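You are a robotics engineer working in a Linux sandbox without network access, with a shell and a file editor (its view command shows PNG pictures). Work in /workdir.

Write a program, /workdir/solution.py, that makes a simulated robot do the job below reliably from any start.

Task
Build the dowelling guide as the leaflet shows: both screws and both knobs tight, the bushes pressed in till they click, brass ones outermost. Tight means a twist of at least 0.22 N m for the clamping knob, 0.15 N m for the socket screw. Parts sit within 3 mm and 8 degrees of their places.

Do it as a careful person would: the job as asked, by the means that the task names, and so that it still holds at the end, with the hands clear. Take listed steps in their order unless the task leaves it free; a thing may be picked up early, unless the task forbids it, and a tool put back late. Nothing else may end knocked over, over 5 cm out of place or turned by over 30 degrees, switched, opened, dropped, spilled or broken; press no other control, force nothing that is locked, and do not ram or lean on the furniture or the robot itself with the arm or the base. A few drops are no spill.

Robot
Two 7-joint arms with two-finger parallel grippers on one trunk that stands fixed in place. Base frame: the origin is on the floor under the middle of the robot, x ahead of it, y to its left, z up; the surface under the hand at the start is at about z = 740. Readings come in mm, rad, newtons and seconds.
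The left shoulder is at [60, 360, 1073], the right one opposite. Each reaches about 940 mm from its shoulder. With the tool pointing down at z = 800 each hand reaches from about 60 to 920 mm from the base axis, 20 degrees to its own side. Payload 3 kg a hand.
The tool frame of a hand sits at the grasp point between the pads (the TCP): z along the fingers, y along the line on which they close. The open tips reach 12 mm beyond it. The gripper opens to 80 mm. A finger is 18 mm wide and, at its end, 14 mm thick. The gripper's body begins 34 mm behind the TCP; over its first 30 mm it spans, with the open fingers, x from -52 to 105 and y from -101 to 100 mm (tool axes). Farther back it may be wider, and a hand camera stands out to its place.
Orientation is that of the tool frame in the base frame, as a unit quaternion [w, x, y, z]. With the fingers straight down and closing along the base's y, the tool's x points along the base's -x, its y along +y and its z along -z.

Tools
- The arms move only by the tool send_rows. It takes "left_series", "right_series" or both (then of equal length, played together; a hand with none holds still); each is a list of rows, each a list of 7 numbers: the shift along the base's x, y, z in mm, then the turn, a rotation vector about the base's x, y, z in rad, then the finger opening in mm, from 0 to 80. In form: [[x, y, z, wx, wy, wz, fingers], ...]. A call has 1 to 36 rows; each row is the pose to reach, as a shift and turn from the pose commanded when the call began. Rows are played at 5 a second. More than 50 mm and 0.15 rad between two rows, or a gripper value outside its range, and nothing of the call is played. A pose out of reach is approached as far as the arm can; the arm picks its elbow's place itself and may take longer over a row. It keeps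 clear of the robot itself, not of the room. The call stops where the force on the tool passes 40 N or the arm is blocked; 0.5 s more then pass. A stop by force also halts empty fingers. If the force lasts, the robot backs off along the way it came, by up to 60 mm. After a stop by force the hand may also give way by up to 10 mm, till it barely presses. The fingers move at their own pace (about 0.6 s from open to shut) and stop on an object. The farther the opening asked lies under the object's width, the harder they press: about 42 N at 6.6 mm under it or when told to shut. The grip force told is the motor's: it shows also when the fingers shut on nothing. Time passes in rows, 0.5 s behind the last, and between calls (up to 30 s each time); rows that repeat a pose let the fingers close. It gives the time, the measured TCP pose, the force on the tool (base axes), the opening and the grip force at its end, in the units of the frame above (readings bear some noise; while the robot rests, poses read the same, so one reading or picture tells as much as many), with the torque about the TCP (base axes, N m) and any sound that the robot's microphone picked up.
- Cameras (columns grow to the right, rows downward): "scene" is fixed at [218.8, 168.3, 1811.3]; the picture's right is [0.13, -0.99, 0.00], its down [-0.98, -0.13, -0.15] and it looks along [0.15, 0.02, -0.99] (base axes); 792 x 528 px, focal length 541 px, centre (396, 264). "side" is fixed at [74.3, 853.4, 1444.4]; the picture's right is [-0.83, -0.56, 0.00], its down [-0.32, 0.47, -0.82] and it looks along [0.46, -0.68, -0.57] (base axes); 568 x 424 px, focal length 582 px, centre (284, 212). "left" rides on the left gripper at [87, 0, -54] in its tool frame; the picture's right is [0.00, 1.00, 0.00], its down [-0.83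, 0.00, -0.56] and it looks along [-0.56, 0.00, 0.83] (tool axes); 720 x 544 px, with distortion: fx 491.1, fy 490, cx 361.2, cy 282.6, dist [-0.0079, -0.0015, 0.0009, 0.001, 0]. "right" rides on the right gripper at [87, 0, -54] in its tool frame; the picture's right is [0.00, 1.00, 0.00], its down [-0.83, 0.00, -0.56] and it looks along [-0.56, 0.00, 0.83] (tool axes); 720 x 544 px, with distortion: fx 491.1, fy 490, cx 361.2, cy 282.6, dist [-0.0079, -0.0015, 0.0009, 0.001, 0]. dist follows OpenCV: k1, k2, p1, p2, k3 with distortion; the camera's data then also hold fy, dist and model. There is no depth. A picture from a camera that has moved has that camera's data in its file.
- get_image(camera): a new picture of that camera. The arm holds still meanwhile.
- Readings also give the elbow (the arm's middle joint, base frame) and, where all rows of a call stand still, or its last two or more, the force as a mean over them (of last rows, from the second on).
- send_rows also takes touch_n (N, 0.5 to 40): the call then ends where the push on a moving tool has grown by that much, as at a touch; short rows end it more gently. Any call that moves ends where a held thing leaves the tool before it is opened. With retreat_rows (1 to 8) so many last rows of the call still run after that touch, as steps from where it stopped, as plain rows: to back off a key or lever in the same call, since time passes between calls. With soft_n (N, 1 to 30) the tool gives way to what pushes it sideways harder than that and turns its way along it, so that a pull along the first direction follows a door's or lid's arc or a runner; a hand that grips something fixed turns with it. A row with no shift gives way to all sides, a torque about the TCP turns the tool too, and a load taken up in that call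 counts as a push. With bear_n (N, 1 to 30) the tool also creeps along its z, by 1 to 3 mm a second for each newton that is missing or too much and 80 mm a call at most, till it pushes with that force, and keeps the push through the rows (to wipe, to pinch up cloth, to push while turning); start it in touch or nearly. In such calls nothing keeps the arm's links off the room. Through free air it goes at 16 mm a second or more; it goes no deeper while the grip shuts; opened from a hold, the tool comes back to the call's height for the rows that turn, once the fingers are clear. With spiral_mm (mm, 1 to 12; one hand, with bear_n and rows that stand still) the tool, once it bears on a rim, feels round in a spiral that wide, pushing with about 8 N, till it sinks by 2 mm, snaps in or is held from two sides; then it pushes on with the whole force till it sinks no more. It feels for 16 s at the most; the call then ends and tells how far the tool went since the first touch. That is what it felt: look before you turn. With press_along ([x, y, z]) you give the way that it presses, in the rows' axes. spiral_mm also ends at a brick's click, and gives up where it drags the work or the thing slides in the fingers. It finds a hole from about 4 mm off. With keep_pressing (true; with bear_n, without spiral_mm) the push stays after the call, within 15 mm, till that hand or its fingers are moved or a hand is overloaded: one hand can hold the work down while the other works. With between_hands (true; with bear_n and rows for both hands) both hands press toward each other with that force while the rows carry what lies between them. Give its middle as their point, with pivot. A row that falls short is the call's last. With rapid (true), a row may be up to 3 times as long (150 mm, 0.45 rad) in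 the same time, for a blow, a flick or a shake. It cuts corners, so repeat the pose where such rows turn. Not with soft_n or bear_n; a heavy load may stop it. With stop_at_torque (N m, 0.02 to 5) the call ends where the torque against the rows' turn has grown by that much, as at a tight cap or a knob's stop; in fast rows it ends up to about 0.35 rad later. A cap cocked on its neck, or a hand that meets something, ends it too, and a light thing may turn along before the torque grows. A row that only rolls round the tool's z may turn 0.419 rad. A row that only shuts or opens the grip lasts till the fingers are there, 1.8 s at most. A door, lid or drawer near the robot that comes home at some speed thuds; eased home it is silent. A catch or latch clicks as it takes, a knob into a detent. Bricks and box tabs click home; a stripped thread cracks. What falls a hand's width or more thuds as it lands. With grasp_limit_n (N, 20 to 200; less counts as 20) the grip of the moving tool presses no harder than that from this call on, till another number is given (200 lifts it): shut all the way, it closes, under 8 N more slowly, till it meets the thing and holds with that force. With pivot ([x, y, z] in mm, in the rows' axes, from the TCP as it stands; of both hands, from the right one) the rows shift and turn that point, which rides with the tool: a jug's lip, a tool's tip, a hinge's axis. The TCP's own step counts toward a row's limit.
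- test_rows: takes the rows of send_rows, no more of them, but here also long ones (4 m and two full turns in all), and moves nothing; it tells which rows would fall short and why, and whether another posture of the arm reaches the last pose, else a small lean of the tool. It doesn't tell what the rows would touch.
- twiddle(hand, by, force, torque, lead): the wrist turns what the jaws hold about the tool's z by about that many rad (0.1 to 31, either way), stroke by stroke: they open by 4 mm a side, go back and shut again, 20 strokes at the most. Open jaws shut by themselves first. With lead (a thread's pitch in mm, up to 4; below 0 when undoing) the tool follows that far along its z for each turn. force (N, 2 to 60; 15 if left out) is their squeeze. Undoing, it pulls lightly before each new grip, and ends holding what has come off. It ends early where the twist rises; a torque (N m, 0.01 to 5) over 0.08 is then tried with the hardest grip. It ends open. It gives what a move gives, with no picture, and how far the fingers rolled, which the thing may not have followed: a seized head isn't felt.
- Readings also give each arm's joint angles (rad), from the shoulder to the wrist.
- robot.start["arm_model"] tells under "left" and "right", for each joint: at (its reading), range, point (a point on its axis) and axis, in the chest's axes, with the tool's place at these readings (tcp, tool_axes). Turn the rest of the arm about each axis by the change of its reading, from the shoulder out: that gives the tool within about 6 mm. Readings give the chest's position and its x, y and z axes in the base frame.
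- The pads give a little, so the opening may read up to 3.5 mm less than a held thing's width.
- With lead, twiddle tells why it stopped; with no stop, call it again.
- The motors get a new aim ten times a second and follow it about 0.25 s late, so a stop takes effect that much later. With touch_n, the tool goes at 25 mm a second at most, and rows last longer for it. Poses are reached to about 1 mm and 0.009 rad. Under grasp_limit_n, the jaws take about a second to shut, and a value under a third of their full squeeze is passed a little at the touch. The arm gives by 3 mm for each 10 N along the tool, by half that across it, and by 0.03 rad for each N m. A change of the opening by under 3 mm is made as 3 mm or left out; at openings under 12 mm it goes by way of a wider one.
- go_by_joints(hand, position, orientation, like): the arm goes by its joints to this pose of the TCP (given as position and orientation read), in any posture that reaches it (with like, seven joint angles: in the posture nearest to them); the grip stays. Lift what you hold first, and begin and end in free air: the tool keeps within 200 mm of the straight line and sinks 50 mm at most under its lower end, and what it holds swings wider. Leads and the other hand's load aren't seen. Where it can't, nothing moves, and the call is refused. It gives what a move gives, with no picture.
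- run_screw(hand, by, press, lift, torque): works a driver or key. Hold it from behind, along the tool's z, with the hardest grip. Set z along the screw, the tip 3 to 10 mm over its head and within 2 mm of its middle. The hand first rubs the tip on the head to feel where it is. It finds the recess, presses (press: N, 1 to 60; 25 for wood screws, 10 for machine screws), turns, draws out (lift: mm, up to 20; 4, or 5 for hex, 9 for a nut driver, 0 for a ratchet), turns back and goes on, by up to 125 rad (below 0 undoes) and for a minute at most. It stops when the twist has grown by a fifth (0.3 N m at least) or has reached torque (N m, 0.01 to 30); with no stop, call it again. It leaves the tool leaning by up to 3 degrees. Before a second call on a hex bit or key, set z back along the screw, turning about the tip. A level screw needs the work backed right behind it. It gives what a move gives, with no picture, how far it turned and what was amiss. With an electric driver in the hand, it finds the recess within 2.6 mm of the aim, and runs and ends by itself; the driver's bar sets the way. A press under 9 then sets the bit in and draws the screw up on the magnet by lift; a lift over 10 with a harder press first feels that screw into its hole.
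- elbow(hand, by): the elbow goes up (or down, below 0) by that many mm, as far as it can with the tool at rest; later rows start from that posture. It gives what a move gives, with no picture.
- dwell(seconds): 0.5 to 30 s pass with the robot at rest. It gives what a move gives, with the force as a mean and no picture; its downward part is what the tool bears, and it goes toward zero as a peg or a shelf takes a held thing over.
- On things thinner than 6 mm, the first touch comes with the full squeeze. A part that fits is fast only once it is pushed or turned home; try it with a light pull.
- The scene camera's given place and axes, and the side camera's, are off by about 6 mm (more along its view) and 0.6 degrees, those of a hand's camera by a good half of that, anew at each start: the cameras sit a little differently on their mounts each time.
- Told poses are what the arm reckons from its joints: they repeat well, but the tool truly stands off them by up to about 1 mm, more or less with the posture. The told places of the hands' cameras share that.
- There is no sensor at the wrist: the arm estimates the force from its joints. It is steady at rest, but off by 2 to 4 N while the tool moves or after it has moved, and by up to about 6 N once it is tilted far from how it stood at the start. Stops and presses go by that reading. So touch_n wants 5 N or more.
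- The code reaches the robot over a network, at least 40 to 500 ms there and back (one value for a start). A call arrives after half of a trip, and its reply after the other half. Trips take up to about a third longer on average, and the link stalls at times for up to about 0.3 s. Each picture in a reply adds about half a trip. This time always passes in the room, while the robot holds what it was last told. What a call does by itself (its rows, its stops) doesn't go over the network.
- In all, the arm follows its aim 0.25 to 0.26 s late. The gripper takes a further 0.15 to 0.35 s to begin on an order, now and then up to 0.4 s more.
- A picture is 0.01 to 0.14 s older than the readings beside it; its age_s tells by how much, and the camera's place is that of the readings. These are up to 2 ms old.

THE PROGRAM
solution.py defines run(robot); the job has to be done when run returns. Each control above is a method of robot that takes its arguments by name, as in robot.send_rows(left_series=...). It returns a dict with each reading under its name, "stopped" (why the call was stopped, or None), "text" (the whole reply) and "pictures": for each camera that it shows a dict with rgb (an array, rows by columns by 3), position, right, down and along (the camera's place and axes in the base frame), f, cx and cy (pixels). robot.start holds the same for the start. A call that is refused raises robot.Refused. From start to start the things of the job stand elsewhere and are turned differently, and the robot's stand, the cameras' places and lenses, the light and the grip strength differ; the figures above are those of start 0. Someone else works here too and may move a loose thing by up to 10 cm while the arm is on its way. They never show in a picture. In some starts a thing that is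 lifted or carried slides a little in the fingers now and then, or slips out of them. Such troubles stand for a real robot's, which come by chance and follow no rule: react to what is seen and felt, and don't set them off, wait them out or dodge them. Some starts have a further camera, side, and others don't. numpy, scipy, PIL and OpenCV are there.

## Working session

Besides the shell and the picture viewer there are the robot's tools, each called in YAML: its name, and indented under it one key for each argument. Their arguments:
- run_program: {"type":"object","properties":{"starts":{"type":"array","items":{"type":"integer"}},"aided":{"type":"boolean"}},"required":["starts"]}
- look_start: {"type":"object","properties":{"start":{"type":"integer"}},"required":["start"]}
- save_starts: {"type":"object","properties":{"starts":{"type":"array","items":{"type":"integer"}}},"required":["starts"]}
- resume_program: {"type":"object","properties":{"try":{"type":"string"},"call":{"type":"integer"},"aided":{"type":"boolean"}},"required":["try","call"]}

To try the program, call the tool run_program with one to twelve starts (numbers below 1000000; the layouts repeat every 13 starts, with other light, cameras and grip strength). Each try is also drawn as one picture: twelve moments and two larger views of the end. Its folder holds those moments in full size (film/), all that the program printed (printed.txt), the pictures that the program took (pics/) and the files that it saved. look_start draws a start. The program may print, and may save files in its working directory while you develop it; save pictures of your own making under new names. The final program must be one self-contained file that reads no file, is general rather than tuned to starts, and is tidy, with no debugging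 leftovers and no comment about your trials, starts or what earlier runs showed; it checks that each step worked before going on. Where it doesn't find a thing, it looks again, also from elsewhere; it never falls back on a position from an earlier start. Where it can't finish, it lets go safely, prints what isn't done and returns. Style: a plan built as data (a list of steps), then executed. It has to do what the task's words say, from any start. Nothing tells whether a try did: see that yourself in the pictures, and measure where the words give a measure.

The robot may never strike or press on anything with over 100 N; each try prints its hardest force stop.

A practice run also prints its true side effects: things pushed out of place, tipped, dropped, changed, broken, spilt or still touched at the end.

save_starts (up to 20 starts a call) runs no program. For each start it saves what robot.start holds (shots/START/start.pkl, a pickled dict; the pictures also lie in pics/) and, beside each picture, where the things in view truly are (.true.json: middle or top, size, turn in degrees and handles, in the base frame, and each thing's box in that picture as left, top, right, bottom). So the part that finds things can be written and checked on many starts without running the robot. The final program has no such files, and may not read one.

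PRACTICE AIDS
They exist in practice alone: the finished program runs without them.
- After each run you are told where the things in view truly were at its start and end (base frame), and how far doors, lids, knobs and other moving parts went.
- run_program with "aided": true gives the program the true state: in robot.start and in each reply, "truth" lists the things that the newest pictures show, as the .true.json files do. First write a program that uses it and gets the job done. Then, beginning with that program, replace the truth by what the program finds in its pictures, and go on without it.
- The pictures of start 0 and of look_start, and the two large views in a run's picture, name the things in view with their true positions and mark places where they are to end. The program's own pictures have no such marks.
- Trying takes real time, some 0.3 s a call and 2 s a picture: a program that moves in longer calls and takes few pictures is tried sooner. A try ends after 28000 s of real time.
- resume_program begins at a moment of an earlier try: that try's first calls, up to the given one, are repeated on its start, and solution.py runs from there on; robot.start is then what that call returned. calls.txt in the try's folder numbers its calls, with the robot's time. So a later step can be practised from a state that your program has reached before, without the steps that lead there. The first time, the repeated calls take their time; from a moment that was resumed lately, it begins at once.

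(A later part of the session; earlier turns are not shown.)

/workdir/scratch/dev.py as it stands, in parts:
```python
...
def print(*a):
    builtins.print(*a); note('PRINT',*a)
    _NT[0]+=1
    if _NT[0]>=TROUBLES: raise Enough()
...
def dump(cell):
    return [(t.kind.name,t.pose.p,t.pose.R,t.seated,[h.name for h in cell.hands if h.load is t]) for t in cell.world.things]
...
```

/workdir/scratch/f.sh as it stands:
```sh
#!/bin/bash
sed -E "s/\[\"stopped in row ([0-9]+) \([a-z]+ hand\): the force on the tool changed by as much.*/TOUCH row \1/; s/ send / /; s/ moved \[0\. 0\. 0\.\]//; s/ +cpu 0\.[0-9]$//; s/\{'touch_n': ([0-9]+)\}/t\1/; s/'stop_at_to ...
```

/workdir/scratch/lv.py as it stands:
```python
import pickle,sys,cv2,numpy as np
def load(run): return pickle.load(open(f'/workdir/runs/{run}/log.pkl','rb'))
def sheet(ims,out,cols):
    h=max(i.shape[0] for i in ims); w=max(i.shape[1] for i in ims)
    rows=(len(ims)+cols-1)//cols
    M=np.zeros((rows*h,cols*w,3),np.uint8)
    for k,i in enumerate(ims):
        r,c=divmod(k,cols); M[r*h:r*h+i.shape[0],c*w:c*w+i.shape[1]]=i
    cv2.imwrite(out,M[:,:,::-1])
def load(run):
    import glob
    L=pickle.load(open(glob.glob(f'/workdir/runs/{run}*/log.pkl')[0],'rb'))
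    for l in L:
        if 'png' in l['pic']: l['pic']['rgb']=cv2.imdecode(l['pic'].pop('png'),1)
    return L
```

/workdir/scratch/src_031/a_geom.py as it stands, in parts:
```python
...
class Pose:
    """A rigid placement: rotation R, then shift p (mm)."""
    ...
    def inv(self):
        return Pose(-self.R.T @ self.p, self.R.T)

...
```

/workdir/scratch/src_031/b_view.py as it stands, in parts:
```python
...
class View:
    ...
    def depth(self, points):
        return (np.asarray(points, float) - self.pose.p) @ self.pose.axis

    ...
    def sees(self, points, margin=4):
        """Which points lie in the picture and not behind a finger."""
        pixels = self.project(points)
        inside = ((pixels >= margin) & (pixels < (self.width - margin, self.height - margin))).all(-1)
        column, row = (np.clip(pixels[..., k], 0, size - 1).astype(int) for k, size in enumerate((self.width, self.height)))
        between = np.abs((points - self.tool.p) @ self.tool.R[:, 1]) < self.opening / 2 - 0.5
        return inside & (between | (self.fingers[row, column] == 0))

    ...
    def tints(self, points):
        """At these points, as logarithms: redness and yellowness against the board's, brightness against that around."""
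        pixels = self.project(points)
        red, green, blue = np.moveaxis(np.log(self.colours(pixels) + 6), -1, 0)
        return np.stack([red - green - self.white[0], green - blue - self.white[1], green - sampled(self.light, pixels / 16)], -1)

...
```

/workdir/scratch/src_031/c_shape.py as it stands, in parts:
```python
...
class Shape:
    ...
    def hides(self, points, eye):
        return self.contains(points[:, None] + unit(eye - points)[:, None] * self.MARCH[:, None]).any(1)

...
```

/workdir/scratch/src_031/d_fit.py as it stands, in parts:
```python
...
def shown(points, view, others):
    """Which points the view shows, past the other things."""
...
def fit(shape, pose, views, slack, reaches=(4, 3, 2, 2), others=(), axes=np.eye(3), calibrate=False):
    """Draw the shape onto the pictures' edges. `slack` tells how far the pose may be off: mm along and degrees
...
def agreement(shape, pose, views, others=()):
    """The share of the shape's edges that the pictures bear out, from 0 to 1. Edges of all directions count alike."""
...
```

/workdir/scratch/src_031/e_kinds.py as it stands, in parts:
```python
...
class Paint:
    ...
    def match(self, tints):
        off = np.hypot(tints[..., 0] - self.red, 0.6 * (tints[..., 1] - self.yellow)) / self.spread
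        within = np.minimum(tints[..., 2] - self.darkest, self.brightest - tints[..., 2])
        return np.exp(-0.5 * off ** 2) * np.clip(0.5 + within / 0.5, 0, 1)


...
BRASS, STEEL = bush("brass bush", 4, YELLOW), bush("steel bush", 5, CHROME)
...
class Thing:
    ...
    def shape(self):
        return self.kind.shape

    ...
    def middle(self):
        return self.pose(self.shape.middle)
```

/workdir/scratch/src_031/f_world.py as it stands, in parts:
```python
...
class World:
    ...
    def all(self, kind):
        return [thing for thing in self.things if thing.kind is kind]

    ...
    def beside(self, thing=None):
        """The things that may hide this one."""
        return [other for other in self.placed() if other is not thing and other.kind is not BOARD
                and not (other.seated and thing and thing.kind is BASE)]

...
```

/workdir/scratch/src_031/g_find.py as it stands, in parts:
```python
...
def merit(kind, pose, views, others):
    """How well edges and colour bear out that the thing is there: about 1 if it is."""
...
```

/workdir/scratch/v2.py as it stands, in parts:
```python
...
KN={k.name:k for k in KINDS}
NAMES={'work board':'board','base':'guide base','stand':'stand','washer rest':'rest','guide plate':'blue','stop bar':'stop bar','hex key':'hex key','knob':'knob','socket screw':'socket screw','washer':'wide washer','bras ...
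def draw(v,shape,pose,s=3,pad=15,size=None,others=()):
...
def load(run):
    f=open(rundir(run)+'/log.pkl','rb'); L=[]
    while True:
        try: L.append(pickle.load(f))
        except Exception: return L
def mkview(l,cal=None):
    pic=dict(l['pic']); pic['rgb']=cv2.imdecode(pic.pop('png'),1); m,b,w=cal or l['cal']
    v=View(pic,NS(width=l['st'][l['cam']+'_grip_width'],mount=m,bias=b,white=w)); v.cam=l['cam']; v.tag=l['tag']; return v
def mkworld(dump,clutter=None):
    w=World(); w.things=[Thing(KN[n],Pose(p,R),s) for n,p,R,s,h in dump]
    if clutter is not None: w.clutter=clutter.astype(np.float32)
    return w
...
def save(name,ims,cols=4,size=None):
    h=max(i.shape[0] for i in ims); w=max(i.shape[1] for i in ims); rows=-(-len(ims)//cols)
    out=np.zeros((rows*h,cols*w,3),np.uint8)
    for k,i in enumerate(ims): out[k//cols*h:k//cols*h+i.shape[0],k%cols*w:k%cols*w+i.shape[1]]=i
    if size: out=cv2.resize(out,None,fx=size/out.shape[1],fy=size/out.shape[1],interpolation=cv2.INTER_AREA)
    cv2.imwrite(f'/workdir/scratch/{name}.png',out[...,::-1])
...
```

```bash
cd /workdir; sed -n 57,140p runs/032_start81/trace.txt | scratch/f.sh 230
```

```text
   #56 77.6 l 3  p[377.5, 285.5, 1020.3] F[-1.4, 1.7, -0.7] T0.17 w19.7 
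   #57 pic 27 left photograph
survey 
      work board [438.9 115.4 746. ] yaw 180.0 tilt 0.0 
      base [480.2 115.4 788. ] yaw -0.0 tilt 0.0 err[-0.8  0.4 -0. ] yaw -90.0 tilt 0
      stand [515.4 -74.5 763. ] yaw -90.0 tilt 0.0 
      washer rest [518.9 300.5 759. ] yaw 90.4 tilt 0.0 
      guide plate [380.9 115.2 757. ] yaw -180.0 tilt 0.0 err[-1.1  0.2  0. ] yaw -90.0 tilt 0
      stop bar [574.1 115.5 761. ] yaw -179.9 tilt 0.0 err[-0.9  0.5 -0. ] yaw -90.0 tilt 0
      hex key [581.9 -74.5 808.5] yaw 180.0 tilt 0.2 
      knob [364.  260.3 765. ] yaw 33.5 tilt 0.0 err[-1.   0.3  0. ] yaw 94.0 tilt 0
      brass bush [579.9 230.6 761.9] yaw -0.8 tilt 0.0 err[-1.1  0.6 -0.1] yaw -57.0 tilt 0
      brass bush [262.3 184.5 752.9] yaw -0.1 tilt 0.0 err[-0.7  0.5 -0.1] yaw -29.0 tilt 0
      washer [546.8 300.5 767. ] yaw -2.0 tilt 0.0 err[-1.2  0.5 -0. ] yaw -90.0 tilt 0
      washer [491.  300.4 767. ] yaw 3.1 tilt 0.0 err[-1.   0.4 -0. ] yaw -90.0 tilt 0
      screw [642.9 145.3 744.3] yaw -49.6 tilt 82.9 err[-0.1  0.3 -0.7] yaw 52.0 tilt 82
      screw [261.7 142.8 747.9] yaw 124.2 tilt 82.2 err[-0.3 -0.2 -0.1] yaw -54.0 tilt 82
      spacer [268.  324.7 759.9] yaw 64.8 tilt 24.0 err[-1.   0.7 -1.1] yaw 65.0 tilt 25
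      spacer [308.9 -49.7 763. ] yaw 5.0 tilt 0.0 err[-1.1  0.3  0. ] yaw -85.0 tilt 0
      knob [645.7  -0.5 754.6] yaw 30.8 tilt 53.6 err[-0.3  0.5 -0.4] yaw -103.0 tilt 52
      steel bush [238.6  11.  749.9] yaw -178.8 tilt 180.0 err[-0.4 -0.  -0.1] yaw 15.0 tilt 180
      steel bush [264.1 -57.6 752.9] yaw 102.4 tilt 0.0 err[-0.9  0.4 -0.1] yaw 127.0 tilt 0  [1.01, 0.98, 1.04, 0.98, 1.04, 0.98] cpu 34.5
STEP 1 lay the stop bar in the recess call 57 t 77.6 real 162
plan_pick cost 6.6 left p[574.1 115.5 769.7] lean 0 yaw -90 held[ 0.   0.  17.7] psi 0 w 22 o 34
   #59 113.0 l 21  p[574.7, 115.9, 812.0] F[-0.7, -1.2, 0.4] T0.14 w33.7 
   #60 pic 28 left approach
refit True stop bar [574.5 115.7 761. ] yaw -179.9 tilt 0.0 err[-0.5  0.7 -0. ] yaw -90.0 tilt 0 moved [ 0.3  0.1 -0. ] [1.19]
   #61 114.5 l 3  p[574.8, 114.5, 799.4] F[-0.9, 0.4, 1.3] T0.24 w33.7 
   #62 116.6 l 7 t7 p[575.3, 115.4, 769.6] F[-0.5, 0.3, 1.2] T0.23 w33.7 
   #63 118.1 l 1  p[575.4, 115.5, 769.7] F[-0.1, 0.2, 1.1] T0.23 w21.8 
   #64 120.2 l 7  p[575.8, 115.9, 819.7] F[-0.8, -0.5, -2.3] T0.11 w21.8 
   #65 pic 29 left pick
refit_load stop bar [575.1 115.6 810.6] yaw 179.9 tilt 0.5 err[-0.9 -0.4 -0.4] yaw -90.0 tilt 0 grasp [-0.7  0.2  9.1] rot 0.5  [1.16]
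plan_put cost 1.3 left p[508.1 116.  794.1] lean 0 yaw -90 held[ 0.2 -0.6 18.1] psi 0 w 23 o 35
plan_put cost 1.3 left p[508.1 116.  794.1] lean 0 yaw -90 held[ 0.2 -0.6 18.1] psi 0 w 23 o 35
   #67 122.8 l 7  p[508.3, 115.5, 871.4] F[2.1, -0.2, -0.1] T0.27 w21.8 
   #68 pic 30 left aim_at
refit_load stop bar [507.7 115.5 862. ] yaw -179.8 tilt 0.5 err[-0.3  0.5 -1. ] yaw -90.0 tilt 0 grasp [-0.5  0.2  9.4] rot 0.1  [1.27]
refit True base [480.5 115.6 788. ] yaw 0.2 tilt 0.0 err[-0.5  0.6 -0. ] yaw -90.0 tilt 0 moved [ 0.2  0.1 -0. ] [1.04]
   #69 125.9 l 10  p[509.5, 116.3, 800.9] F[-0.2, -1.7, -1.4] T0.11 w21.8 
   #70 pic 31 left aim_at
refit_load stop bar [509.2 116.2 791.8] yaw -179.9 tilt 0.3 err[-0.8  0.2 -0.2] yaw -90.0 tilt 0 grasp [-0.4  0.4  9.1] rot 0.2  [1.25]
   #71 127.3 l 2  p[508.2, 115.4, 801.3] F[1.0, -0.8, -1.8] T0.18 w21.8 
   #72 128.9 l 4 t7 p[508.9, 115.9, 794.2] F[-1.8, -0.4, -1.4] T0.09 w21.8 TOUCH row 4
   #73 130.0 l 2 t7 p[509.2, 115.3, 792.8] F[-1.7, -0.7, 4.1] T0.04 w21.8 
   #74 131.2 l 1  p[509.1, 115.4, 791.7] F[-1.5, 0.0, 2.8] T0.08 w34.7 
   #75 132.9 l 5  p[509.2, 115.9, 836.2] F[-0.2, 0.8, -0.9] T0.01 w34.7 
   #76 pic 32 left confirm
refit True base [480.4 115.2 788. ] yaw 0.1 tilt 0.0 err[-0.6  0.2 -0. ] yaw -90.0 tilt 0 moved [-0.1 -0.4  0. ] [0.82]
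refit True stop bar [508.6 115.4 784. ] yaw -179.7 tilt 0.0 err[-0.4  0.4 -0. ] yaw -90.0 tilt 0 moved [ 0.2  0.2 -0. ] [1.28]
STEP 2 set a screw in the bar call 76 t 132.9 real 213
plan_pick cost 106.4 right p[653.7 138.1 757.1] lean 36 yaw 152 held[ 2.9 10.7 30.3] psi 120 w 13 o 33  cpu 7.5
plan_pick cost 96.5 right p[253.1 149.9 760. ] lean 16 yaw 123 held[ 2.8 10.5 28.3] psi 75 w 13 o 25  cpu 5.6
   #78 150.4 l 15  p[440.9, 470.5, 1040.1] F[-0.3, -2.2, 0.1] T0.02 w34.7 
   #80 157.5 r 31  p[257.4, 140.7, 861.1] F[0.6, 0.9, 0.4] T0.1 w29.9 
   #81 pic 33 right inspect
   #83 159.1 r 2  p[257.3, 140.6, 868.3] F[0.7, 0.2, 0.5] T-0.21 w29.9 
   #84 163.0 r 16  p[258.9, 146.8, 860.4] F[1.1, 1.2, -0.9] T0.1 w29.9 
   #85 pic 34 right inspect
   #87 164.6 r 2  p[258.7, 146.9, 868.1] F[0.1, 2.1, -1.4] T-0.1 w29.9 
   #88 168.5 r 16  p[265.5, 144.8, 861.1] F[0.4, 1.6, -1.1] T0.03 w29.9 
   #89 pic 35 right inspect
inspect True screw [262.1 142.8 747.8] yaw -144.6 tilt 80.9 err[ 0.1 -0.2 -0.2] yaw -54.0 tilt 82 moved [ 0.4 -0.  -0.1] [0.95]
plan_pick cost 106.4 right p[653.7 138.1 757.1] lean 36 yaw 152 held[ 2.9 10.7 30.3] psi 120 w 13 o 33  cpu 4.7
plan_pick cost 98.3 right p[252.3 151.8 759.9] lean 16 yaw 123 held[ 2.7  9.9 30.7] psi 75 w 13 o 21  cpu 5.5
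   #91 180.4 r 2  p[265.5, 144.6, 876.0] F[0.3, 0.5, -1.6] T-0.18 w29.9 
   #92 186.0 r 25  p[240.2, 149.8, 799.9] F[0.9, 0.3, -1.0] T0.25 w20.7 
   #93 pic 36 right approach
refit True screw [262.1 142.7 747.8] yaw -144.0 tilt 81.1 err[ 0.1 -0.3 -0.2] yaw -54.0 tilt 82 moved [ 0.1 -0.1  0. ] [1.01]
   #94 187.6 r 3  p[243.7, 150.1, 789.3] F[0.9, 0.8, -0.7] T0.02 w20.7 
   #95 189.9 r 8 t7 p[251.0, 152.1, 759.5] F[0.4, 0.3, -1.3] T0.22 w20.7 
   #96 191.2 r 1  p[251.0, 152.1, 759.5] F[0.3, 0.3, -1.3] T0.21 w11.9 
   #97 193.3 r 7  p[251.0, 152.1, 809.4] F[1.6, 2.2, -0.5] T-0.11 w11.9 
   #98 pic 37 right pick
refit_load screw [261.7 142.3 798.4] yaw -142.9 tilt 80.2 err[-0.3  0.3 -0.6] yaw -43.0 tilt 82 grasp [12.1 -0.  12.7] rot 73.6  [1.05]
plan_put NONE
plan_pick cost 47.8 right p[378.9 -58.3 765.4] lean 1 yaw 90 held[ 0.   8.1 13.1] psi 83 w 8 o 20  cpu 7.7
   #100 203.7 r 19  p[293.3, 87.9, 876.2] F[-0.3, 1.2, -0.4] T-0.06 w0.0 ['heard: thud', 'stopped in row 6 (right hand): the held thing left the tool
set_aside RAISED []
PRINT set a screw in the bar: the socket screw slipped out of the right hand
   #102 208.2 r 18  p[439.3, -470.4, 1040.0] F[-0.6, 0.1, -2.8] T-0.15 w0.0 ['heard: thud']
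   #103 212.1 l 15  p[440.5, 469.5, 1040.1] F[0.3, -1.3, -0.1] T-0.01 w34.7 
   #104 pic 38 right photograph
   #105 213.7 l 3  p[441.3, 469.5, 1040.2] F[0.0, -0.8, 0.6] T0.11 w34.7 
```

```bash
cd /workdir; for f in runs/0[23]*/trace.txt; do grep -B12 "slipped out" $f | grep -E "^refit_load|left the tool|slipped|w0\.[0-9]" | tail -3 | scratch/f.sh 170 | sed "s|^|$(echo $f | cut -d/ -f2) |"; done
```

```text
025_start2 PRINT put the guide plate on the studs: the left hand did not get to its place: stopped in row 7 (left hand): the held thing left the tool
025_start2    #207 360.8 l 15  p[440.2, -75.2, 788.1] F[0.1, -0.4, -1.2] T-0.11 w0.0 
025_start2 PRINT put the guide plate on the studs: the guide plate slipped out of the left hand
025_start8    #147 239.6 l 7  p[591.9, 100.9, 790.0] F[-2.2, 1.5, -3.3] T0.01 w0.0 ['stopped in row 2 (left hand): the held thing left the tool
025_start8 PRINT put a washer on its stud: the washer slipped out of the left hand
026_start42 refit_load screw [642.6 143.2 792.7] yaw 58.2 tilt 80.9 err[-0.4  0.2 -2.3] yaw 53.0 tilt 82 grasp [-17.1   0.2   4.7] rot 118.4  [0.84]
026_start42    #325 520.4 r 18  p[552.3, 211.7, 876.0] F[0.6, -1.4, 0.6] T-0.14 w0.0 ['heard: thud', 'stopped in row 7 (right hand): the held thing left the tool
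026_start42 PRINT set a screw in the bar: the socket screw slipped out of the right hand
026_start51    #312 662.1 r 7  p[385.3, 47.4, 817.8] F[1.7, -0.4, -2.0] T-0.2 w0.0 ['stopped in row 7 (right hand): the held thing left the tool
026_start51 PRINT put a spacer on its stud: the spacer slipped out of the right hand
029_start55    #97 194.4 r 7  p[639.1, 150.1, 797.5] F[0.5, -0.2, 0.0] T-0.26 w0.0 ['stopped in row 6 (right hand): the held thing left the tool
029_start55 PRINT set a screw in the bar: the socket screw slipped out of the right hand
029_start56 refit_load screw [ 412.4 -276.   806.8] yaw -89.7 tilt 82.3 err[ 0.4 -1.  -0.2] yaw -63.0 tilt 82 grasp [-3.5  0.   8.5] rot 82.5
029_start56    #184 320.3 l 23  p[438.7, -12.2, 970.2] F[-1.8, -1.1, 0.0] T0.02 w0.0 ['heard: thud', 'stopped in row 22 (left hand): the held thing left the tool
029_start56 PRINT set a screw in the bar: the socket screw slipped out of the left hand
029_start59 refit_load screw [671.9  61.7 797.1] yaw 105.1 tilt 90.6 err[ 0.9 -0.3  0.1] yaw -77.0 tilt 89 grasp [ 6.7  0.2 10.8] rot 84.1  [1.25]
029_start59    #190 361.0 l 27  p[597.6, 134.9, 876.2] F[0.8, -1.0, 0.4] T-0.15 w0.0 ['heard: thud', 'stopped in row 9 (left hand): the held thing left the tool
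029_start59 PRINT set a screw in the bar: the socket screw slipped out of the left hand
029_start62 refit_load screw [ 505.  -210.7  806.3] yaw -93.7 tilt 90.1 err[ 1.  -0.7  0.3] yaw -67.0 tilt 82 grasp [-6.8  0.  12.2] rot 89.9  [0.39, 0.51, 0.43, 0.43]
029_start62    #269 523.8 r 19  p[496.9, -244.5, 896.6] F[0.4, -0.2, 1.4] T-0.18 w0.0 ['heard: thud', 'stopped in row 5 (right hand): the held thing left the tool
029_start62 PRINT set a screw in the bar: the socket screw slipped out of the right hand
031_start68    #896 1789.3 r 7  p[261.3, 184.1, 792.1] F[0.3, -1.8, -2.5] T0.13 w0.0 ['stopped in row 5 (right hand): the held thing left the tool
031_start68 PRINT press a brass bush in: the brass bush slipped out of the right hand
031_start74 refit_load guide plate [441.2 115.6 806.9] yaw -165.0 tilt 0.2 err[ 0.2 -0.4 -0.1] yaw -75.0 tilt 0 grasp [ 0.3 -0.7  8.6] rot 0.2  [1.01]
031_start74    #391 672.5 r 10  p[474.1, 75.5, 868.1] F[0.2, -1.1, 2.5] T-0.06 w0.0 ['stopped in row 5 (right hand): the held thing left the tool
031_start74 PRINT put the guide plate on the studs: the guide plate slipped out of the right hand
031_start77    #347 683.2 l 7  p[482.2, -82.6, 812.4] F[0.5, -2.1, -0.4] T-0.14 w11.4 ['stopped in row 6 (left hand): the held thing left the tool
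031_start77 PRINT put the guide plate on the studs: the guide plate slipped out of the left hand
032_start78    #698 1185.0 l 7  p[324.0, -8.5, 818.7] F[1.7, 0.8, -1.9] T-0.28 w0.0 ['stopped in row 6 (left hand): the held thing left the tool
032_start78 PRINT press a brass bush in: the brass bush slipped out of the left hand
032_start81 refit_load screw [261.7 142.3 798.4] yaw -142.9 tilt 80.2 err[-0.3  0.3 -0.6] yaw -43.0 tilt 82 grasp [12.1 -0.  12.7] rot 73.6  [1.05]
032_start81    #100 203.7 r 19  p[293.3, 87.9, 876.2] F[-0.3, 1.2, -0.4] T-0.06 w0.0 ['heard: thud', 'stopped in row 6 (right hand): the held thing left the tool
032_start81 PRINT set a screw in the bar: the socket screw slipped out of the right hand
032_start84    #431 755.6 l 7  p[426.9, -208.5, 818.2] F[0.8, -1.5, -0.4] T0.0 w20.2 ['stopped in row 7 (left hand): the held thing left the tool
032_start84 PRINT put a spacer on its stud: the spacer slipped out of the left hand
```

View /workdir/runs/032_start81/film.png

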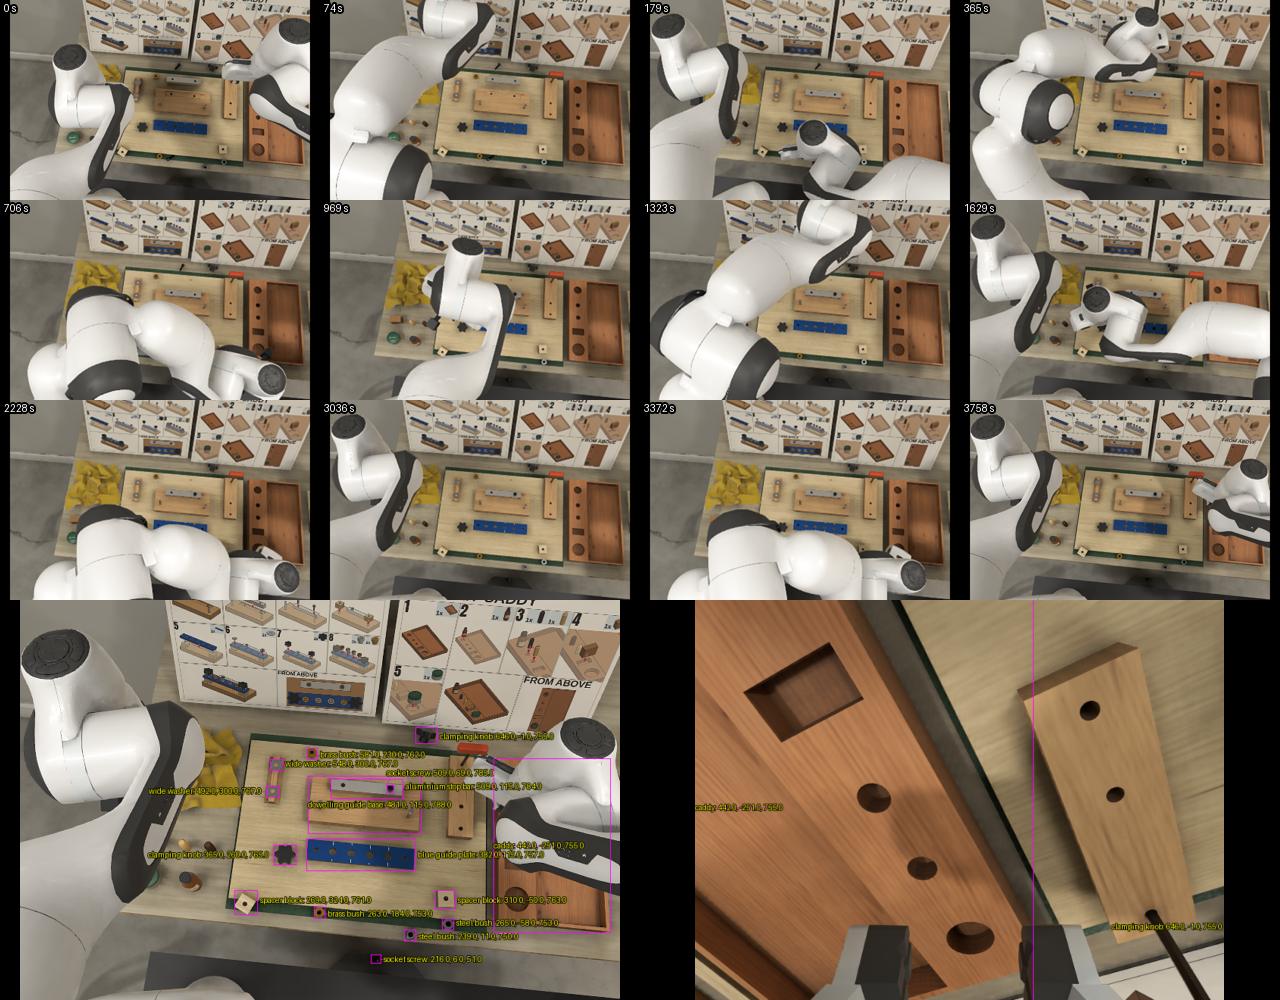

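```bash
cd /workdir; cat > scratch/w2.py <<'EOF'
exec(open('/workdir/scratch/v2.py').read())
L=load('032_start80'); ims=[]
for i in (138,139,169,170,171,172):
    l=L[i]; v=mkview(l); w=mkworld(l['world']); kind=BRASS if i<150 else STEEL
    th=min(w.all(kind),key=lambda t:np.linalg.norm(t.middle-(560,-45,810)))
    if i>=169: th.pose=Pose((558.8,-61.8,800),np.eye(3))
    others=w.beside(th) if i>150 else ()
    pose=fit(kind.shape,th.pose,[v],(1,1,1,0.1,0.1,0.1),(4,3,2),others)
    pts=pose(kind.shape.sample); showing=~kind.shape.hides(kind.shape.sample,pose.inv()(v.pose.p))&shown(pts,v,others)
    t=v.tints(pts[showing])
    print(i,pose.p,'agree',round(agreement(kind.shape,pose,[v],others)/kind.clarity,2),'paint',round(kind.paint.match(t).mean(),2),np.percentile(t,[20,50,80],axis=0).T.round(2).tolist(),'merit',round(merit(kind,pose,[v],others),2))
    ims.append(draw(v,kind.shape,pose,pad=40,size=400,others=others))
save('o',ims,3)
EOF
python3 scratch/w2.py
```

```text
138 [561.32 -27.57 853.11] agree 0.88 paint 0.43 [[0.12, 0.17, 0.23], [0.28, 0.61, 1.06], [-0.61, -0.34, -0.2]] merit 0.88
139 [561.74 -26.15 814.84] agree 0.51 paint 0.12 [[-0.09, -0.04, 0.12], [-0.19, -0.17, 0.28], [-1.2, -0.96, -0.23]] merit 0.16
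169 [558.84 -61.69 801.12] agree 0.96 paint 0.26 [[-0.79, -0.16, -0.09], [-0.85, -0.35, -0.22], [-0.81, -0.22, 0.08]] merit 0.7
170 [558.66 -62.3  800.21] agree 1.01 paint 0.14 [[-0.48, -0.13, -0.11], [-0.7, -0.3, -0.27], [-1.16, -0.58, -0.04]] merit 0.41
171 [559.31 -62.1  800.43] agree 1.07 paint 0.19 [[-0.73, -0.13, -0.09], [-0.81, -0.3, -0.24], [-0.88, -0.51, -0.09]] merit 0.56
172 [559.27 -62.29 800.6 ] agree 1.02 paint 0.27 [[-0.7, -0.15, -0.08], [-0.8, -0.31, -0.21], [-0.73, -0.46, -0.25]] merit 0.76
```

View /workdir/scratch/o.png

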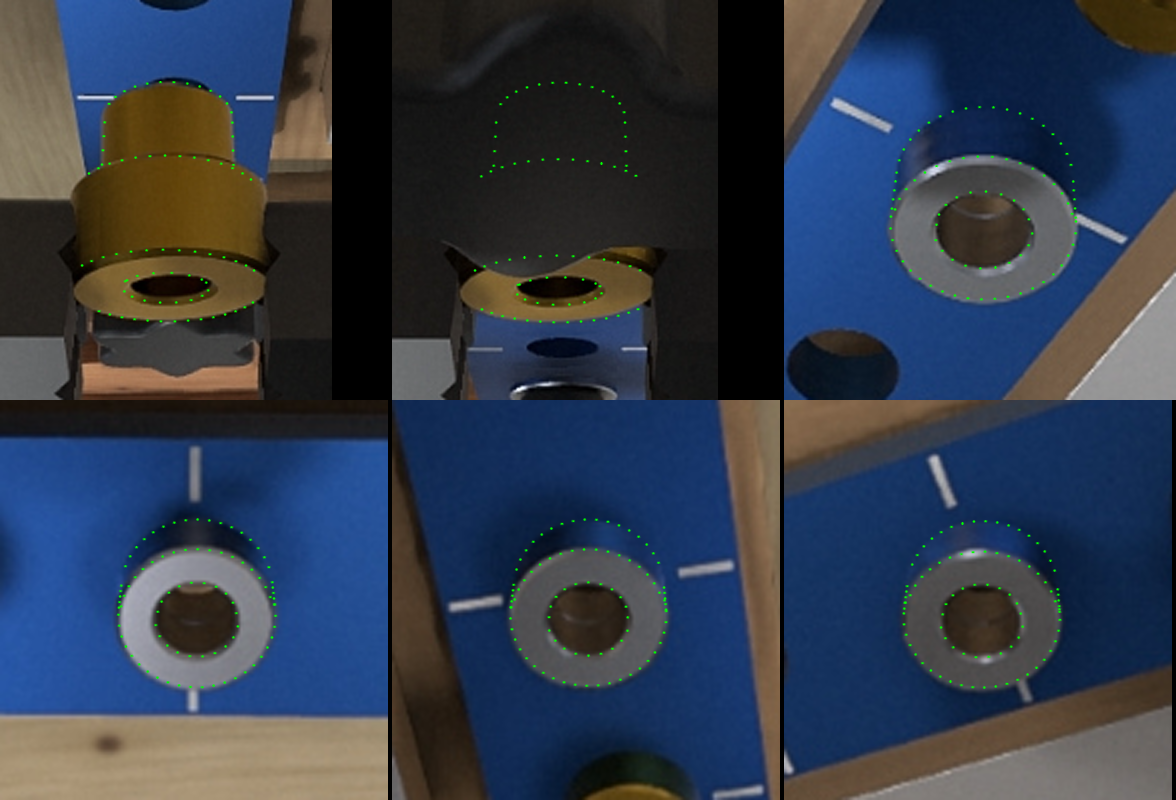

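```bash
cd /workdir; cat > scratch/w3.py <<'EOF'
exec(open('/workdir/scratch/v2.py').read())
out={}
for d in sorted(glob.glob('/workdir/runs/03[12]_*')+glob.glob('/workdir/runs/029_*')):
    run=d.split('/')[-1]
    try: L=load(run)
    except Exception: continue
    idx=[i for i,l in enumerate(L) if l['tag'] in('approach','confirm','inspect','thread_left')]
    for i in idx:
        l=L[i]; 
        if i+1>=len(L) or not l['truth']: continue
        w=mkworld(l['world']); v=None
        for th in w.things:
            if not th.kind.grips: continue
            c=[t for t in l['truth'] if NAMES[th.kind.name] in t['name'] and np.linalg.norm(t['centre']-th.middle)<2]
            if not c: continue
            v=v or mkview(l)
            if not v.sees(th.middle[None],40)[0] or v.depth(th.middle)>260: continue
            pts=th.pose(th.shape.sample); showing=~th.shape.hides(th.shape.sample,th.pose.inv()(v.pose.p))&shown(pts,v,w.beside(th))
            if showing.sum()<30: continue
            out.setdefault(th.kind.name,[]).append((run,i,th.middle[2]>780,v.tints(pts[showing]).astype(np.float32)))
pickle.dump(out,open('/workdir/scratch/tints.pkl','wb'))
EOF
timeout 550 python3 scratch/w3.py; cat > scratch/w4.py <<'EOF'
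exec(open('/workdir/scratch/v2.py').read())
out=pickle.load(open('/workdir/scratch/tints.pkl','rb'))
for n,E in out.items():
    for seated in (False,True):
        m=np.array([KN[n].paint.match(t).mean() for r,i,s,t in E if s==seated]); R=[r for r,i,s,t in E if s==seated]
        if len(m): 
            per={r:np.median(m[np.array(R)==r]) for r in set(R)}
            print(f'{n:13s} seated {seated} n {len(m)} pct',np.percentile(m,[1,5,25,50]).round(2),'worst runs',[(r[-2:],round(per[r],2)) for r in sorted(per,key=per.get)[:4]])
for r in sorted({e[0] for e in out['steel bush']}):
    t=np.vstack([e[3] for e in out['steel bush'] if e[0]==r]); t=t[(t[:,2]>-0.7)&(t[:,0]>-0.3)&(t[:,0]<-0.03)]
    print(r,np.median(t,0).round(2),end=' | ')
EOF
python3 scratch/w4.py; sed -n 1,125p src/b_view.py | grep -n -A14 "def tints"
```

```text
stop bar      seated False n 36 pct [0.39 0.44 0.57 0.73] worst runs [('74', np.float32(0.44)), ('80', np.float32(0.55)), ('61', np.float32(0.58)), ('71', np.float32(0.62))]
stop bar      seated True n 534 pct [0.25 0.32 0.43 0.49] worst runs [('74', np.float32(0.39)), ('82', np.float32(0.45)), ('80', np.float32(0.45)), ('57', np.float32(0.45))]
guide plate   seated False n 121 pct [0.6  0.65 0.72 0.77] worst runs [('81', np.float32(0.68)), ('59', np.float32(0.7)), ('85', np.float32(0.72)), ('55', np.float32(0.72))]
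guide plate   seated True n 288 pct [0.52 0.59 0.65 0.7 ] worst runs [('62', np.float32(0.65)), ('53', np.float32(0.66)), ('83', np.float32(0.67)), ('55', np.float32(0.67))]
knob          seated False n 212 pct [0.3  0.35 0.47 0.54] worst runs [('83', np.float32(0.42)), ('59', np.float32(0.44)), ('82', np.float32(0.45)), ('74', np.float32(0.47))]
knob          seated True n 298 pct [0.37 0.44 0.54 0.6 ] worst runs [('53', np.float32(0.49)), ('79', np.float32(0.54)), ('83', np.float32(0.54)), ('85', np.float32(0.57))]
socket screw  seated False n 421 pct [0.32 0.43 0.53 0.58] worst runs [('82', np.float32(0.53)), ('62', np.float32(0.54)), ('84', np.float32(0.55)), ('83', np.float32(0.55))]
socket screw  seated True n 793 pct [0.32 0.37 0.46 0.5 ] worst runs [('80', np.float32(0.47)), ('70', np.float32(0.48)), ('56', np.float32(0.48)), ('77', np.float32(0.48))]
spacer        seated False n 341 pct [0.44 0.57 0.67 0.76] worst runs [('62', np.float32(0.57)), ('56', np.float32(0.67)), ('61', np.float32(0.68)), ('58', np.float32(0.7))]
spacer        seated True n 220 pct [0.09 0.25 0.42 0.57] worst runs [('56', np.float32(0.34)), ('69', np.float32(0.41)), ('66', np.float32(0.42)), ('53', np.float32(0.45))]
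washer        seated False n 171 pct [0.29 0.35 0.44 0.48] worst runs [('80', np.float32(0.39)), ('74', np.float32(0.42)), ('57', np.float32(0.43)), ('61', np.float32(0.45))]
washer        seated True n 269 pct [0.02 0.04 0.09 0.15] worst runs [('82', np.float32(0.08)), ('83', np.float32(0.09)), ('62', np.float32(0.1)), ('80', np.float32(0.1))]
brass bush    seated False n 489 pct [0.01 0.09 0.46 0.5 ] worst runs [('58', np.float32(0.2)), ('75', np.float32(0.45)), ('57', np.float32(0.48)), ('74', np.float32(0.48))]
brass bush    seated True n 106 pct [0.18 0.26 0.39 0.42] worst runs [('83', np.float32(0.39)), ('78', np.float32(0.41)), ('68', np.float32(0.41)), ('74', np.float32(0.42))]
hex key       seated True n 150 pct [0.04 0.14 0.35 0.44] worst runs [('75', np.float32(0.27)), ('81', np.float32(0.31)), ('57', np.float32(0.31)), ('68', np.float32(0.35))]
steel bush    seated False n 447 pct [0.2  0.26 0.34 0.39] worst runs [('62', np.float32(0.29)), ('75', np.float32(0.33)), ('80', np.float32(0.33)), ('83', np.float32(0.34))]
steel bush    seated True n 109 pct [0.17 0.2  0.25 0.29] worst runs [('82', np.float32(0.26)), ('83', np.float32(0.26)), ('80', np.float32(0.26)), ('85', np.float32(0.27))]
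029_start53 [-0.07 -0.21 -0.35] | 029_start55 [-0.08 -0.19 -0.37] | 029_start56 [-0.1  -0.21 -0.26] | 029_start57 [-0.1  -0.22 -0.27] | 029_start58 [-0.09 -0.19 -0.22] | 029_start59 [-0.09 -0.21 -0.22] | 029_start61 [-0.09 -0.23 -0.2 ] | 029_start62 [-0.1  -0.22  0.01] | 031_start66 [-0.1  -0.22 -0.12] | 031_start68 [-0.09 -0.21 -0.17] | 031_start69 [-0.1  -0.2  -0.25] | 031_start70 [-0.09 -0.21 -0.19] | 031_start71 [-0.09 -0.21 -0.18] | 031_start74 [-0.1  -0.22 -0.26] | 031_start75 [-0.1  -0.21 -0.17] | 031_start77 [-0.08 -0.2  -0.21] | 032_start78 [-0.1  -0.21 -0.21] | 032_start79 [-0.09 -0.22 -0.16] | 032_start80 [-0.1  -0.23 -0.22] | 032_start81 [-0.08 -0.19 -0.19] | 032_start82 [-0.1  -0.23 -0.2 ] | 032_start83 [-0.1  -0.25  0.01] | 032_start84 [-0.1  -0.22 -0.11] | 032_start85 [-0.1  -0.22 -0.23] | 79:    def tints(self, points):
80-        """At these points, as logarithms: redness and yellowness against the board's, brightness against that around."""
81-        pixels = self.project(points)
82-        red, green, blue = np.moveaxis(np.log(self.colours(pixels) + 6), -1, 0)
83-        return np.stack([red - green - self.white[0], green - blue - self.white[1], green - sampled(self.light, pixels / 16)], -1)
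84-
85-    def edges_near(self, pixels, normals, reach):
86-        """Along each normal: the offset (px) and the contrast of the clearest edge, nearer ones preferred."""
87-        steps = np.arange(-reach - 2, reach + 2.1, 0.5)
88-        along = normals[:, ::-1] * (1, -1)
89-        line = pixels[:, None] + normals[:, None] * steps[:, None]
90-        profile = sum((self.colours(line + k * along[:, None]) / 255) ** 1.5 for k in (-1.2, 0, 1.2)) / 3
91-        profile = (profile[:, :-2] + profile[:, 1:-1] + profile[:, 2:]) / 3
92-        slope = np.linalg.norm(profile[:, 4:] - profile[:, :-4], axis=2)
93-        level = np.log(profile + 0.04)
```

```bash
cd /workdir; cat > scratch/w5.py <<'EOF'
import re,glob,sys,collections,numpy as np
D=collections.defaultdict(list)
for f in sorted(sum((glob.glob(f'/workdir/runs/{p}*/trace.txt') for p in sys.argv[1:]),[])):
    tag=''
    for l in open(f):
        if ' pic ' in l: tag=l.split()[-1]; pic=l.split()[2]
        m=re.match(r'(refit|inspect) (True|False) ([a-z ]+) \[',l) or re.match(r'(thread_left|refit_load)( [-0-9.]+)? ([a-z ]+) \[',l)
        if m:
            ms=re.findall(r'\[([-0-9., ]+)\] ?(?:cpu.*)?$',l.strip())
            if not ms or ',' not in ms[-1] and len(ms[-1].split())>1: continue
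            try: v=max(map(float,ms[-1].split(',')))
            except ValueError: continue
            D[m[1],tag,m[3]].append((v,f.split('/')[-2][-6:].replace('tart','')+':'+pic))
for k in sorted(D):
    v=sorted(D[k]); 
    if v[0][0]<0.8 and k[0]!='thread_left': print(k,len(v),'med',np.median([x[0] for x in v]).round(2),[f'{a} {b}' for a,b in v[:4]])
EOF
python3 scratch/w5.py 031 032
cat >> scratch/w4.py <<'EOF'
print()
for n in ('stop bar','washer','knob','socket screw','brass bush','hex key'):
    for s in (False,True):
        T=[e[3] for e in out[n] if e[2]==s]
        if T:
            t=np.vstack(T); t=t[KN[n].paint.match(t)>0.1]; print(n,s,np.percentile(t,[10,50,90],axis=0).T.round(2).tolist())
EOF
python3 scratch/w4.py | tail -11
```

```text
('inspect', 'inspect', 'socket screw') 131 med 0.38 ['0.02 81:364', '0.1 81:816', '0.11 81:722', '0.12 81:625']
('inspect', 'inspect', 'steel bush') 30 med 0.6 ['0.2 80:216', '0.25 80:244', '0.28 80:213', '0.33 80:266']
('refit', 'aim_at', 'base') 482 med 0.98 ['0.61 77:55', '0.66 78:153', '0.66 78:97', '0.68 78:107']
('refit', 'aim_at', 'guide plate') 94 med 1.1 ['0.72 80:275', '0.79 78:159', '0.83 78:153', '0.84 78:144']
('refit', 'aim_at', 'stop bar') 160 med 1.31 ['0.67 66:74', '0.67 80:60', '0.75 85:66', '0.77 70:60']
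('refit', 'approach', 'hex key') 16 med 1.03 ['0.74 70:65', '0.78 79:102', '0.86 74:59', '0.93 80:64']
('refit', 'approach', 'steel bush') 29 med 0.79 ['0.52 83:203', '0.64 83:177', '0.67 85:178', '0.68 80:189']
('refit', 'approach', 'washer') 30 med 0.86 ['0.67 74:122', '0.72 78:94', '0.74 85:119', '0.75 78:99']
('refit', 'confirm', 'base') 231 med 0.98 ['0.6 78:80', '0.61 77:56', '0.62 79:123', '0.64 70:91']
('refit', 'confirm', 'brass bush') 43 med 1.0 ['0.24 83:230', '0.41 83:254', '0.44 83:234', '0.7 83:176']
('refit', 'confirm', 'hex key') 16 med 1.08 ['0.29 83:80', '0.32 66:88', '0.36 75:132', '0.66 70:75']
('refit', 'confirm', 'spacer') 30 med 0.81 ['0.65 75:140', '0.65 78:80', '0.68 70:83', '0.69 77:74']
('refit', 'confirm', 'steel bush') 36 med 0.77 ['0.4 66:173', '0.58 82:150', '0.58 85:174', '0.61 83:198']
('refit', 'confirm', 'stop bar') 47 med 1.15 ['0.42 85:68', '0.66 66:75', '0.69 80:61', '0.84 78:56']
('refit', 'confirm', 'washer') 30 med 0.89 ['0.43 85:128', '0.56 71:122', '0.66 80:107', '0.67 83:147']
('refit', 'thread_left', 'base') 181 med 0.94 ['0.29 83:77', '0.4 85:145', '0.53 71:47', '0.59 78:45']
('refit', 'thread_left', 'stop bar') 113 med 1.04 ['0.31 83:77', '0.74 77:66', '0.75 77:58', '0.75 82:82']
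('refit_load', 'aim_at', 'brass bush') 49 med 0.86 ['0.51 70:141', '0.53 71:151', '0.53 83:229', '0.56 66:154']
('refit_load', 'aim_at', 'knob') 60 med 0.89 ['0.45 68:127', '0.49 68:126', '0.67 75:173', '0.7 66:123']
('refit_load', 'aim_at', 'spacer') 60 med 1.01 ['0.61 74:77', '0.69 74:78', '0.72 77:72', '0.75 74:72']
('refit_load', 'aim_at', 'steel bush') 45 med 0.86 ['0.77 71:156', '0.78 71:162', '0.78 83:197', '0.8 71:163']
('refit_load', 'aim_at', 'stop bar') 33 med 1.2 ['0.61 75:49', '0.66 75:50', '0.9 66:30', '0.9 79:49']
('refit_load', 'aim_at', 'washer') 61 med 0.96 ['0.6 80:106', '0.61 75:156', '0.7 80:105', '0.72 69:116']
('refit_load', 'hand_over', 'brass bush') 6 med 0.85 ['0.76 83:171', '0.79 75:184', '0.82 78:141', '0.88 78:142']
('refit_load', 'hand_over', 'knob') 2 med 0.75 ['0.73 80:126', '0.77 80:127']
('refit_load', 'hand_over', 'steel bush') 8 med 0.84 ['0.76 66:163', '0.8 66:164', '0.82 79:196', '0.84 82:160']
('refit_load', 'pick', 'brass bush') 27 med 0.86 ['0.79 71:149', '0.81 70:139', '0.82 69:173', '0.82 82:140']
('refit_load', 'pick', 'knob') 31 med 0.85 ['0.57 68:120', '0.6 68:125', '0.7 80:124', '0.79 66:121']
('refit_load', 'pick', 'socket screw') 13 med 1.1 ['0.74 69:40', '0.89 80:37', '0.99 82:37', '1.05 81:37']
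('refit_load', 'pick', 'spacer') 30 med 1.0 ['0.45 74:71', '0.61 77:71', '0.7 74:76', '0.85 66:93']
('refit_load', 'pick', 'steel bush') 26 med 0.86 ['0.71 80:218', '0.78 80:274', '0.79 80:302', '0.79 85:171']
('refit_load', 'pick', 'stop bar') 16 med 1.09 ['0.56 75:48', '0.78 84:29', '0.87 66:29', '0.94 79:48']
('refit_load', 'pick', 'washer') 30 med 0.92 ['0.66 85:125', '0.75 75:160', '0.8 78:100', '0.86 77:115']
stop bar False [[-0.11, -0.08, -0.05], [-0.23, -0.19, -0.13], [-0.26, -0.01, 0.12]]
stop bar True [[-0.11, -0.09, -0.05], [-0.24, -0.2, -0.16], [-0.24, -0.01, 0.2]]
washer False [[-0.11, -0.09, -0.02], [-0.24, -0.21, -0.12], [-0.46, -0.21, 0.01]]
washer True [[-0.13, -0.1, -0.06], [-0.3, -0.25, -0.2], [-0.87, -0.35, 0.12]]
knob False [[-0.11, -0.06, 0.02], [-0.25, -0.17, -0.01], [-1.42, -1.03, -0.64]]
knob True [[-0.12, -0.08, 0.01], [-0.26, -0.21, -0.07], [-1.41, -1.02, -0.67]]
socket screw False [[-0.1, 0.01, 0.1], [-0.23, -0.07, 0.07], [-2.16, -1.47, -0.88]]
socket screw True [[-0.13, -0.08, -0.02], [-0.28, -0.22, -0.16], [-2.0, -1.37, -0.91]]
brass bush False [[0.08, 0.18, 0.26], [0.28, 0.77, 1.11], [-1.04, -0.55, -0.18]]
brass bush True [[0.06, 0.15, 0.2], [0.36, 0.77, 0.94], [-1.03, -0.32, 0.13]]
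hex key True [[0.5, 0.72, 0.79], [-0.02, 0.14, 0.25], [-0.97, -0.65, -0.4]]
```

```bash
cd /workdir; grep -n "STEP\|PRINT" runs/032_start83/trace.txt | sed -n '6,12p;20,40p'; awk '/^STEP 6/,/PRINT/' runs/032_start83/trace.txt | tail -42 | scratch/f.sh 180
```

```text
296:STEP 5 run a socket screw in call 236 t 424.8 real 634
341:STEP 6 tighten a socket screw call 275 t 505.0 real 797
391:STEP 7 tighten a socket screw call 303 t 566.6 real 926
430:PRINT tighten a socket screw: the socket screw is not to be seen in its place
565:STEP 8 put the hex key back in its stand call 411 t 804.7 real 1433
584:STEP 9 put a spacer on its stud call 422 t 817.9 real 1458
625:STEP 10 put a spacer on its stud call 456 t 872.6 real 1523
1014:STEP 18 press a brass bush in call 783 t 1368.0 real 2402
1085:STEP 19 press a steel bush in call 839 t 1458.2 real 2508
1091:PRINT press a steel bush in: the steel bush is no longer where it was
1199:STEP 20 press a steel bush in call 922 t 1576.8 real 2638
1204:PRINT press a steel bush in: the steel bush is no longer where it was
1300:STEP 21 press a brass bush in call 987 t 1665.9 real 2741
1357:PRINT press a brass bush in: the brass bush does not sit in its place
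1438:PRINT The brass bush sits flush, but no click was heard.
1439:STEP 22 take the hands away call 1094 t 1811.0 real 2904
1441:PRINT The dowelling guide is built.
refit True stop bar [555.5  64.2 784. ] yaw 178.2 tilt 0.0 err[-0.5  0.2 -0. ] yaw -92.0 tilt 0 moved [-0.1  0.  -0. ] [1.11]
thread_left -0.55 screw [554.2  18.2 784.4] yaw -10.0 tilt 0.0 err[-0.8  0.2 -0.6] yaw -139.0 tilt 0 [1.15, 1.15, 1.15, 1.15]
STEP 7 tighten a screw call 303 t 566.6 real 926
plan_put cost 2.6 right p[557.6 110.2 907.5] lean 0 yaw 88 held[  0.7   0.  105.5] psi 0 w 17 o 29
plan_put cost 2.6 right p[557.6 110.2 907.5] lean 0 yaw 88 held[  0.7   0.  105.5] psi 0 w 17 o 29
   #305 569.1 r 7  p[556.6, 111.1, 958.1] F[-0.9, 1.7, 2.2] T0.17 w15.9 
   #306 pic 72 right aim_at
refit_load hex key [556.8 110.5 908.8] yaw -1.8 tilt 0.3 err[-0.2  1.5 -1.2] yaw -92.0 tilt 0 grasp [-0.   0.7 49.3] rot 0.2  [1.2]
refit True base [528.1  64.4 788. ] yaw -1.8 tilt 0.0 err[ 0.1 -0.6 -0. ] yaw -92.0 tilt 0 moved [ 0.2 -0.7 -0. ] [0.99]
refit True stop bar [555.8  64.  784. ] yaw 178.2 tilt 0.0 err[-0.2 -0.  -0. ] yaw -92.0 tilt 0 moved [ 0.1  0.5 -0. ] [1.42]
   #307 571.4 r 7  p[558.3, 110.8, 912.5] F[-0.7, 0.6, 0.1] T0.1 w15.9 
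   #308 pic 73 right aim_at
refit_load hex key [557.9 110.2 863.2] yaw -1.9 tilt 0.2 err[-0.1  1.2 -0.8] yaw -92.0 tilt 0 grasp [ 0.   0.9 49.4] rot 0.1  [1.32]
refit True base [528.1  64.7 788. ] yaw -1.9 tilt 0.0 err[ 0.1 -0.3 -0. ] yaw -92.0 tilt 0 moved [-0.1  0.3 -0. ] [0.95]
refit True stop bar [555.7  64.1 784. ] yaw 178.2 tilt 0.0 err[-0.3  0.1 -0. ] yaw -92.0 tilt 0 moved [ 0.  -0.2 -0. ] [1.3]
   #309 572.6 r 2  p[557.8, 110.4, 912.4] F[-0.7, 1.6, 0.4] T0.11 w15.9 
   #310 591.9 run_ r 0 {'by': 12, 'press': 10, 'lift': 5, 'torque': 0.45} p[557.4, 109.7, 900.1] F[-0.1, 1.5, 2.2] T0.0 w15.9 ['turned: 0.349', 'stopped: the twist has grown']
   #311 593.7 r 6  p[557.2, 109.5, 925.0] F[-0.7, 1.5, 1.9] T-0.01 w15.9 
   #312 pic 74 right thread_left
refit True base [527.5  64.7 788. ] yaw -2.0 tilt 0.0 err[-1.5 -0.3 -0. ] yaw -92.0 tilt 0 moved [-0.5  0.  -0. ] [0.79]
refit True stop bar [555.1  64.3 784. ] yaw 178.2 tilt 0.0 err[-0.9  0.3 -0. ] yaw -92.0 tilt 0 moved [-0.1  0.3  0. ] [0.94]
thread_left 0.41 screw [556.6 110.2 785.4] yaw -4.8 tilt 0.0 err[-1.4  0.2  0.4] yaw 128.0 tilt 0 [1.12, 1.12, 1.12, 1.13]
plan_put cost 2.6 right p[557.3 110.3 907.4] lean 0 yaw 88 held[  0.8   0.  105.4] psi 0 w 17 o 29
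plan_put cost 2.6 right p[557.3 110.3 907.4] lean 0 yaw 88 held[  0.8   0.  105.4] psi 0 w 17 o 29
   #314 597.3 r 12  p[557.6, 110.9, 957.9] F[-1.0, 1.8, 2.1] T0.03 w15.9 
   #315 pic 75 right aim_at
refit_load hex key [557.  110.5 908.7] yaw -2.1 tilt 0.4 err[-1.   0.5 -1.3] yaw -92.0 tilt 0 grasp [-0.1  1.1 49.2] rot 0.3  [1.15]
refit True base [528.   64.4 788. ] yaw -1.9 tilt 0.0 err[-1.  -0.6 -0. ] yaw -92.0 tilt 0 moved [ 0.4 -0.3 -0. ] [1.11]
refit True stop bar [555.6  64.1 784. ] yaw 178.2 tilt 0.0 err[-0.4  0.1 -0. ] yaw -92.0 tilt 0 moved [ 0.  0. -0.] [1.42]
   #316 599.5 r 7  p[557.0, 111.2, 912.9] F[-0.6, 1.1, 1.7] T0.02 w15.9 
   #317 pic 76 right aim_at
refit_load hex key [557.  110.4 863.9] yaw -1.6 tilt 0.4 err[ 0.   0.4 -1.1] yaw -92.0 tilt 1 grasp [-0.  1. 49.] rot 0.2  [1.31]
refit True base [528.   64.4 788. ] yaw -1.9 tilt 0.0 err[-1.  -0.6 -0. ] yaw -92.0 tilt 0 moved [ 0.1 -0.1 -0. ] [0.96]
refit True stop bar [555.6  63.9 784. ] yaw 178.1 tilt 0.0 err[-0.4 -0.1 -0. ] yaw -92.0 tilt 0 moved [ 0. -0. -0.] [1.33]
   #318 600.8 r 2  p[557.9, 109.8, 911.8] F[-1.4, 2.0, 1.9] T-0.03 w15.9 
   #319 663.7 run_ r 0 {'by': 12, 'press': 10, 'lift': 5, 'torque': 0.45} p[557.0, 105.2, 904.8] F[-0.9, 1.5, 2.8] T-0.07 w15.9 ['turned: 0.0', 'stopped: the bit has found no reces
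   #320 665.5 r 6  p[557.1, 105.2, 930.0] F[-0.8, -1.4, 0.8] T0.19 w15.9 
   #321 pic 77 right thread_left
refit False base [528.   64.4 788. ] yaw -1.9 tilt 0.0 err[  9.  -11.6  -0. ] yaw -113.0 tilt 0 [0.29, 0.27]
refit False stop bar [555.6  63.9 784. ] yaw 178.1 tilt 0.0 err[10.6 -2.1 -0. ] yaw -113.0 tilt 0 [0.16, 0.31]
thread_left RAISED [0.29, 0.27, 0.16, 0.31]
PRINT tighten a screw: the socket screw is not to be seen in its place
```

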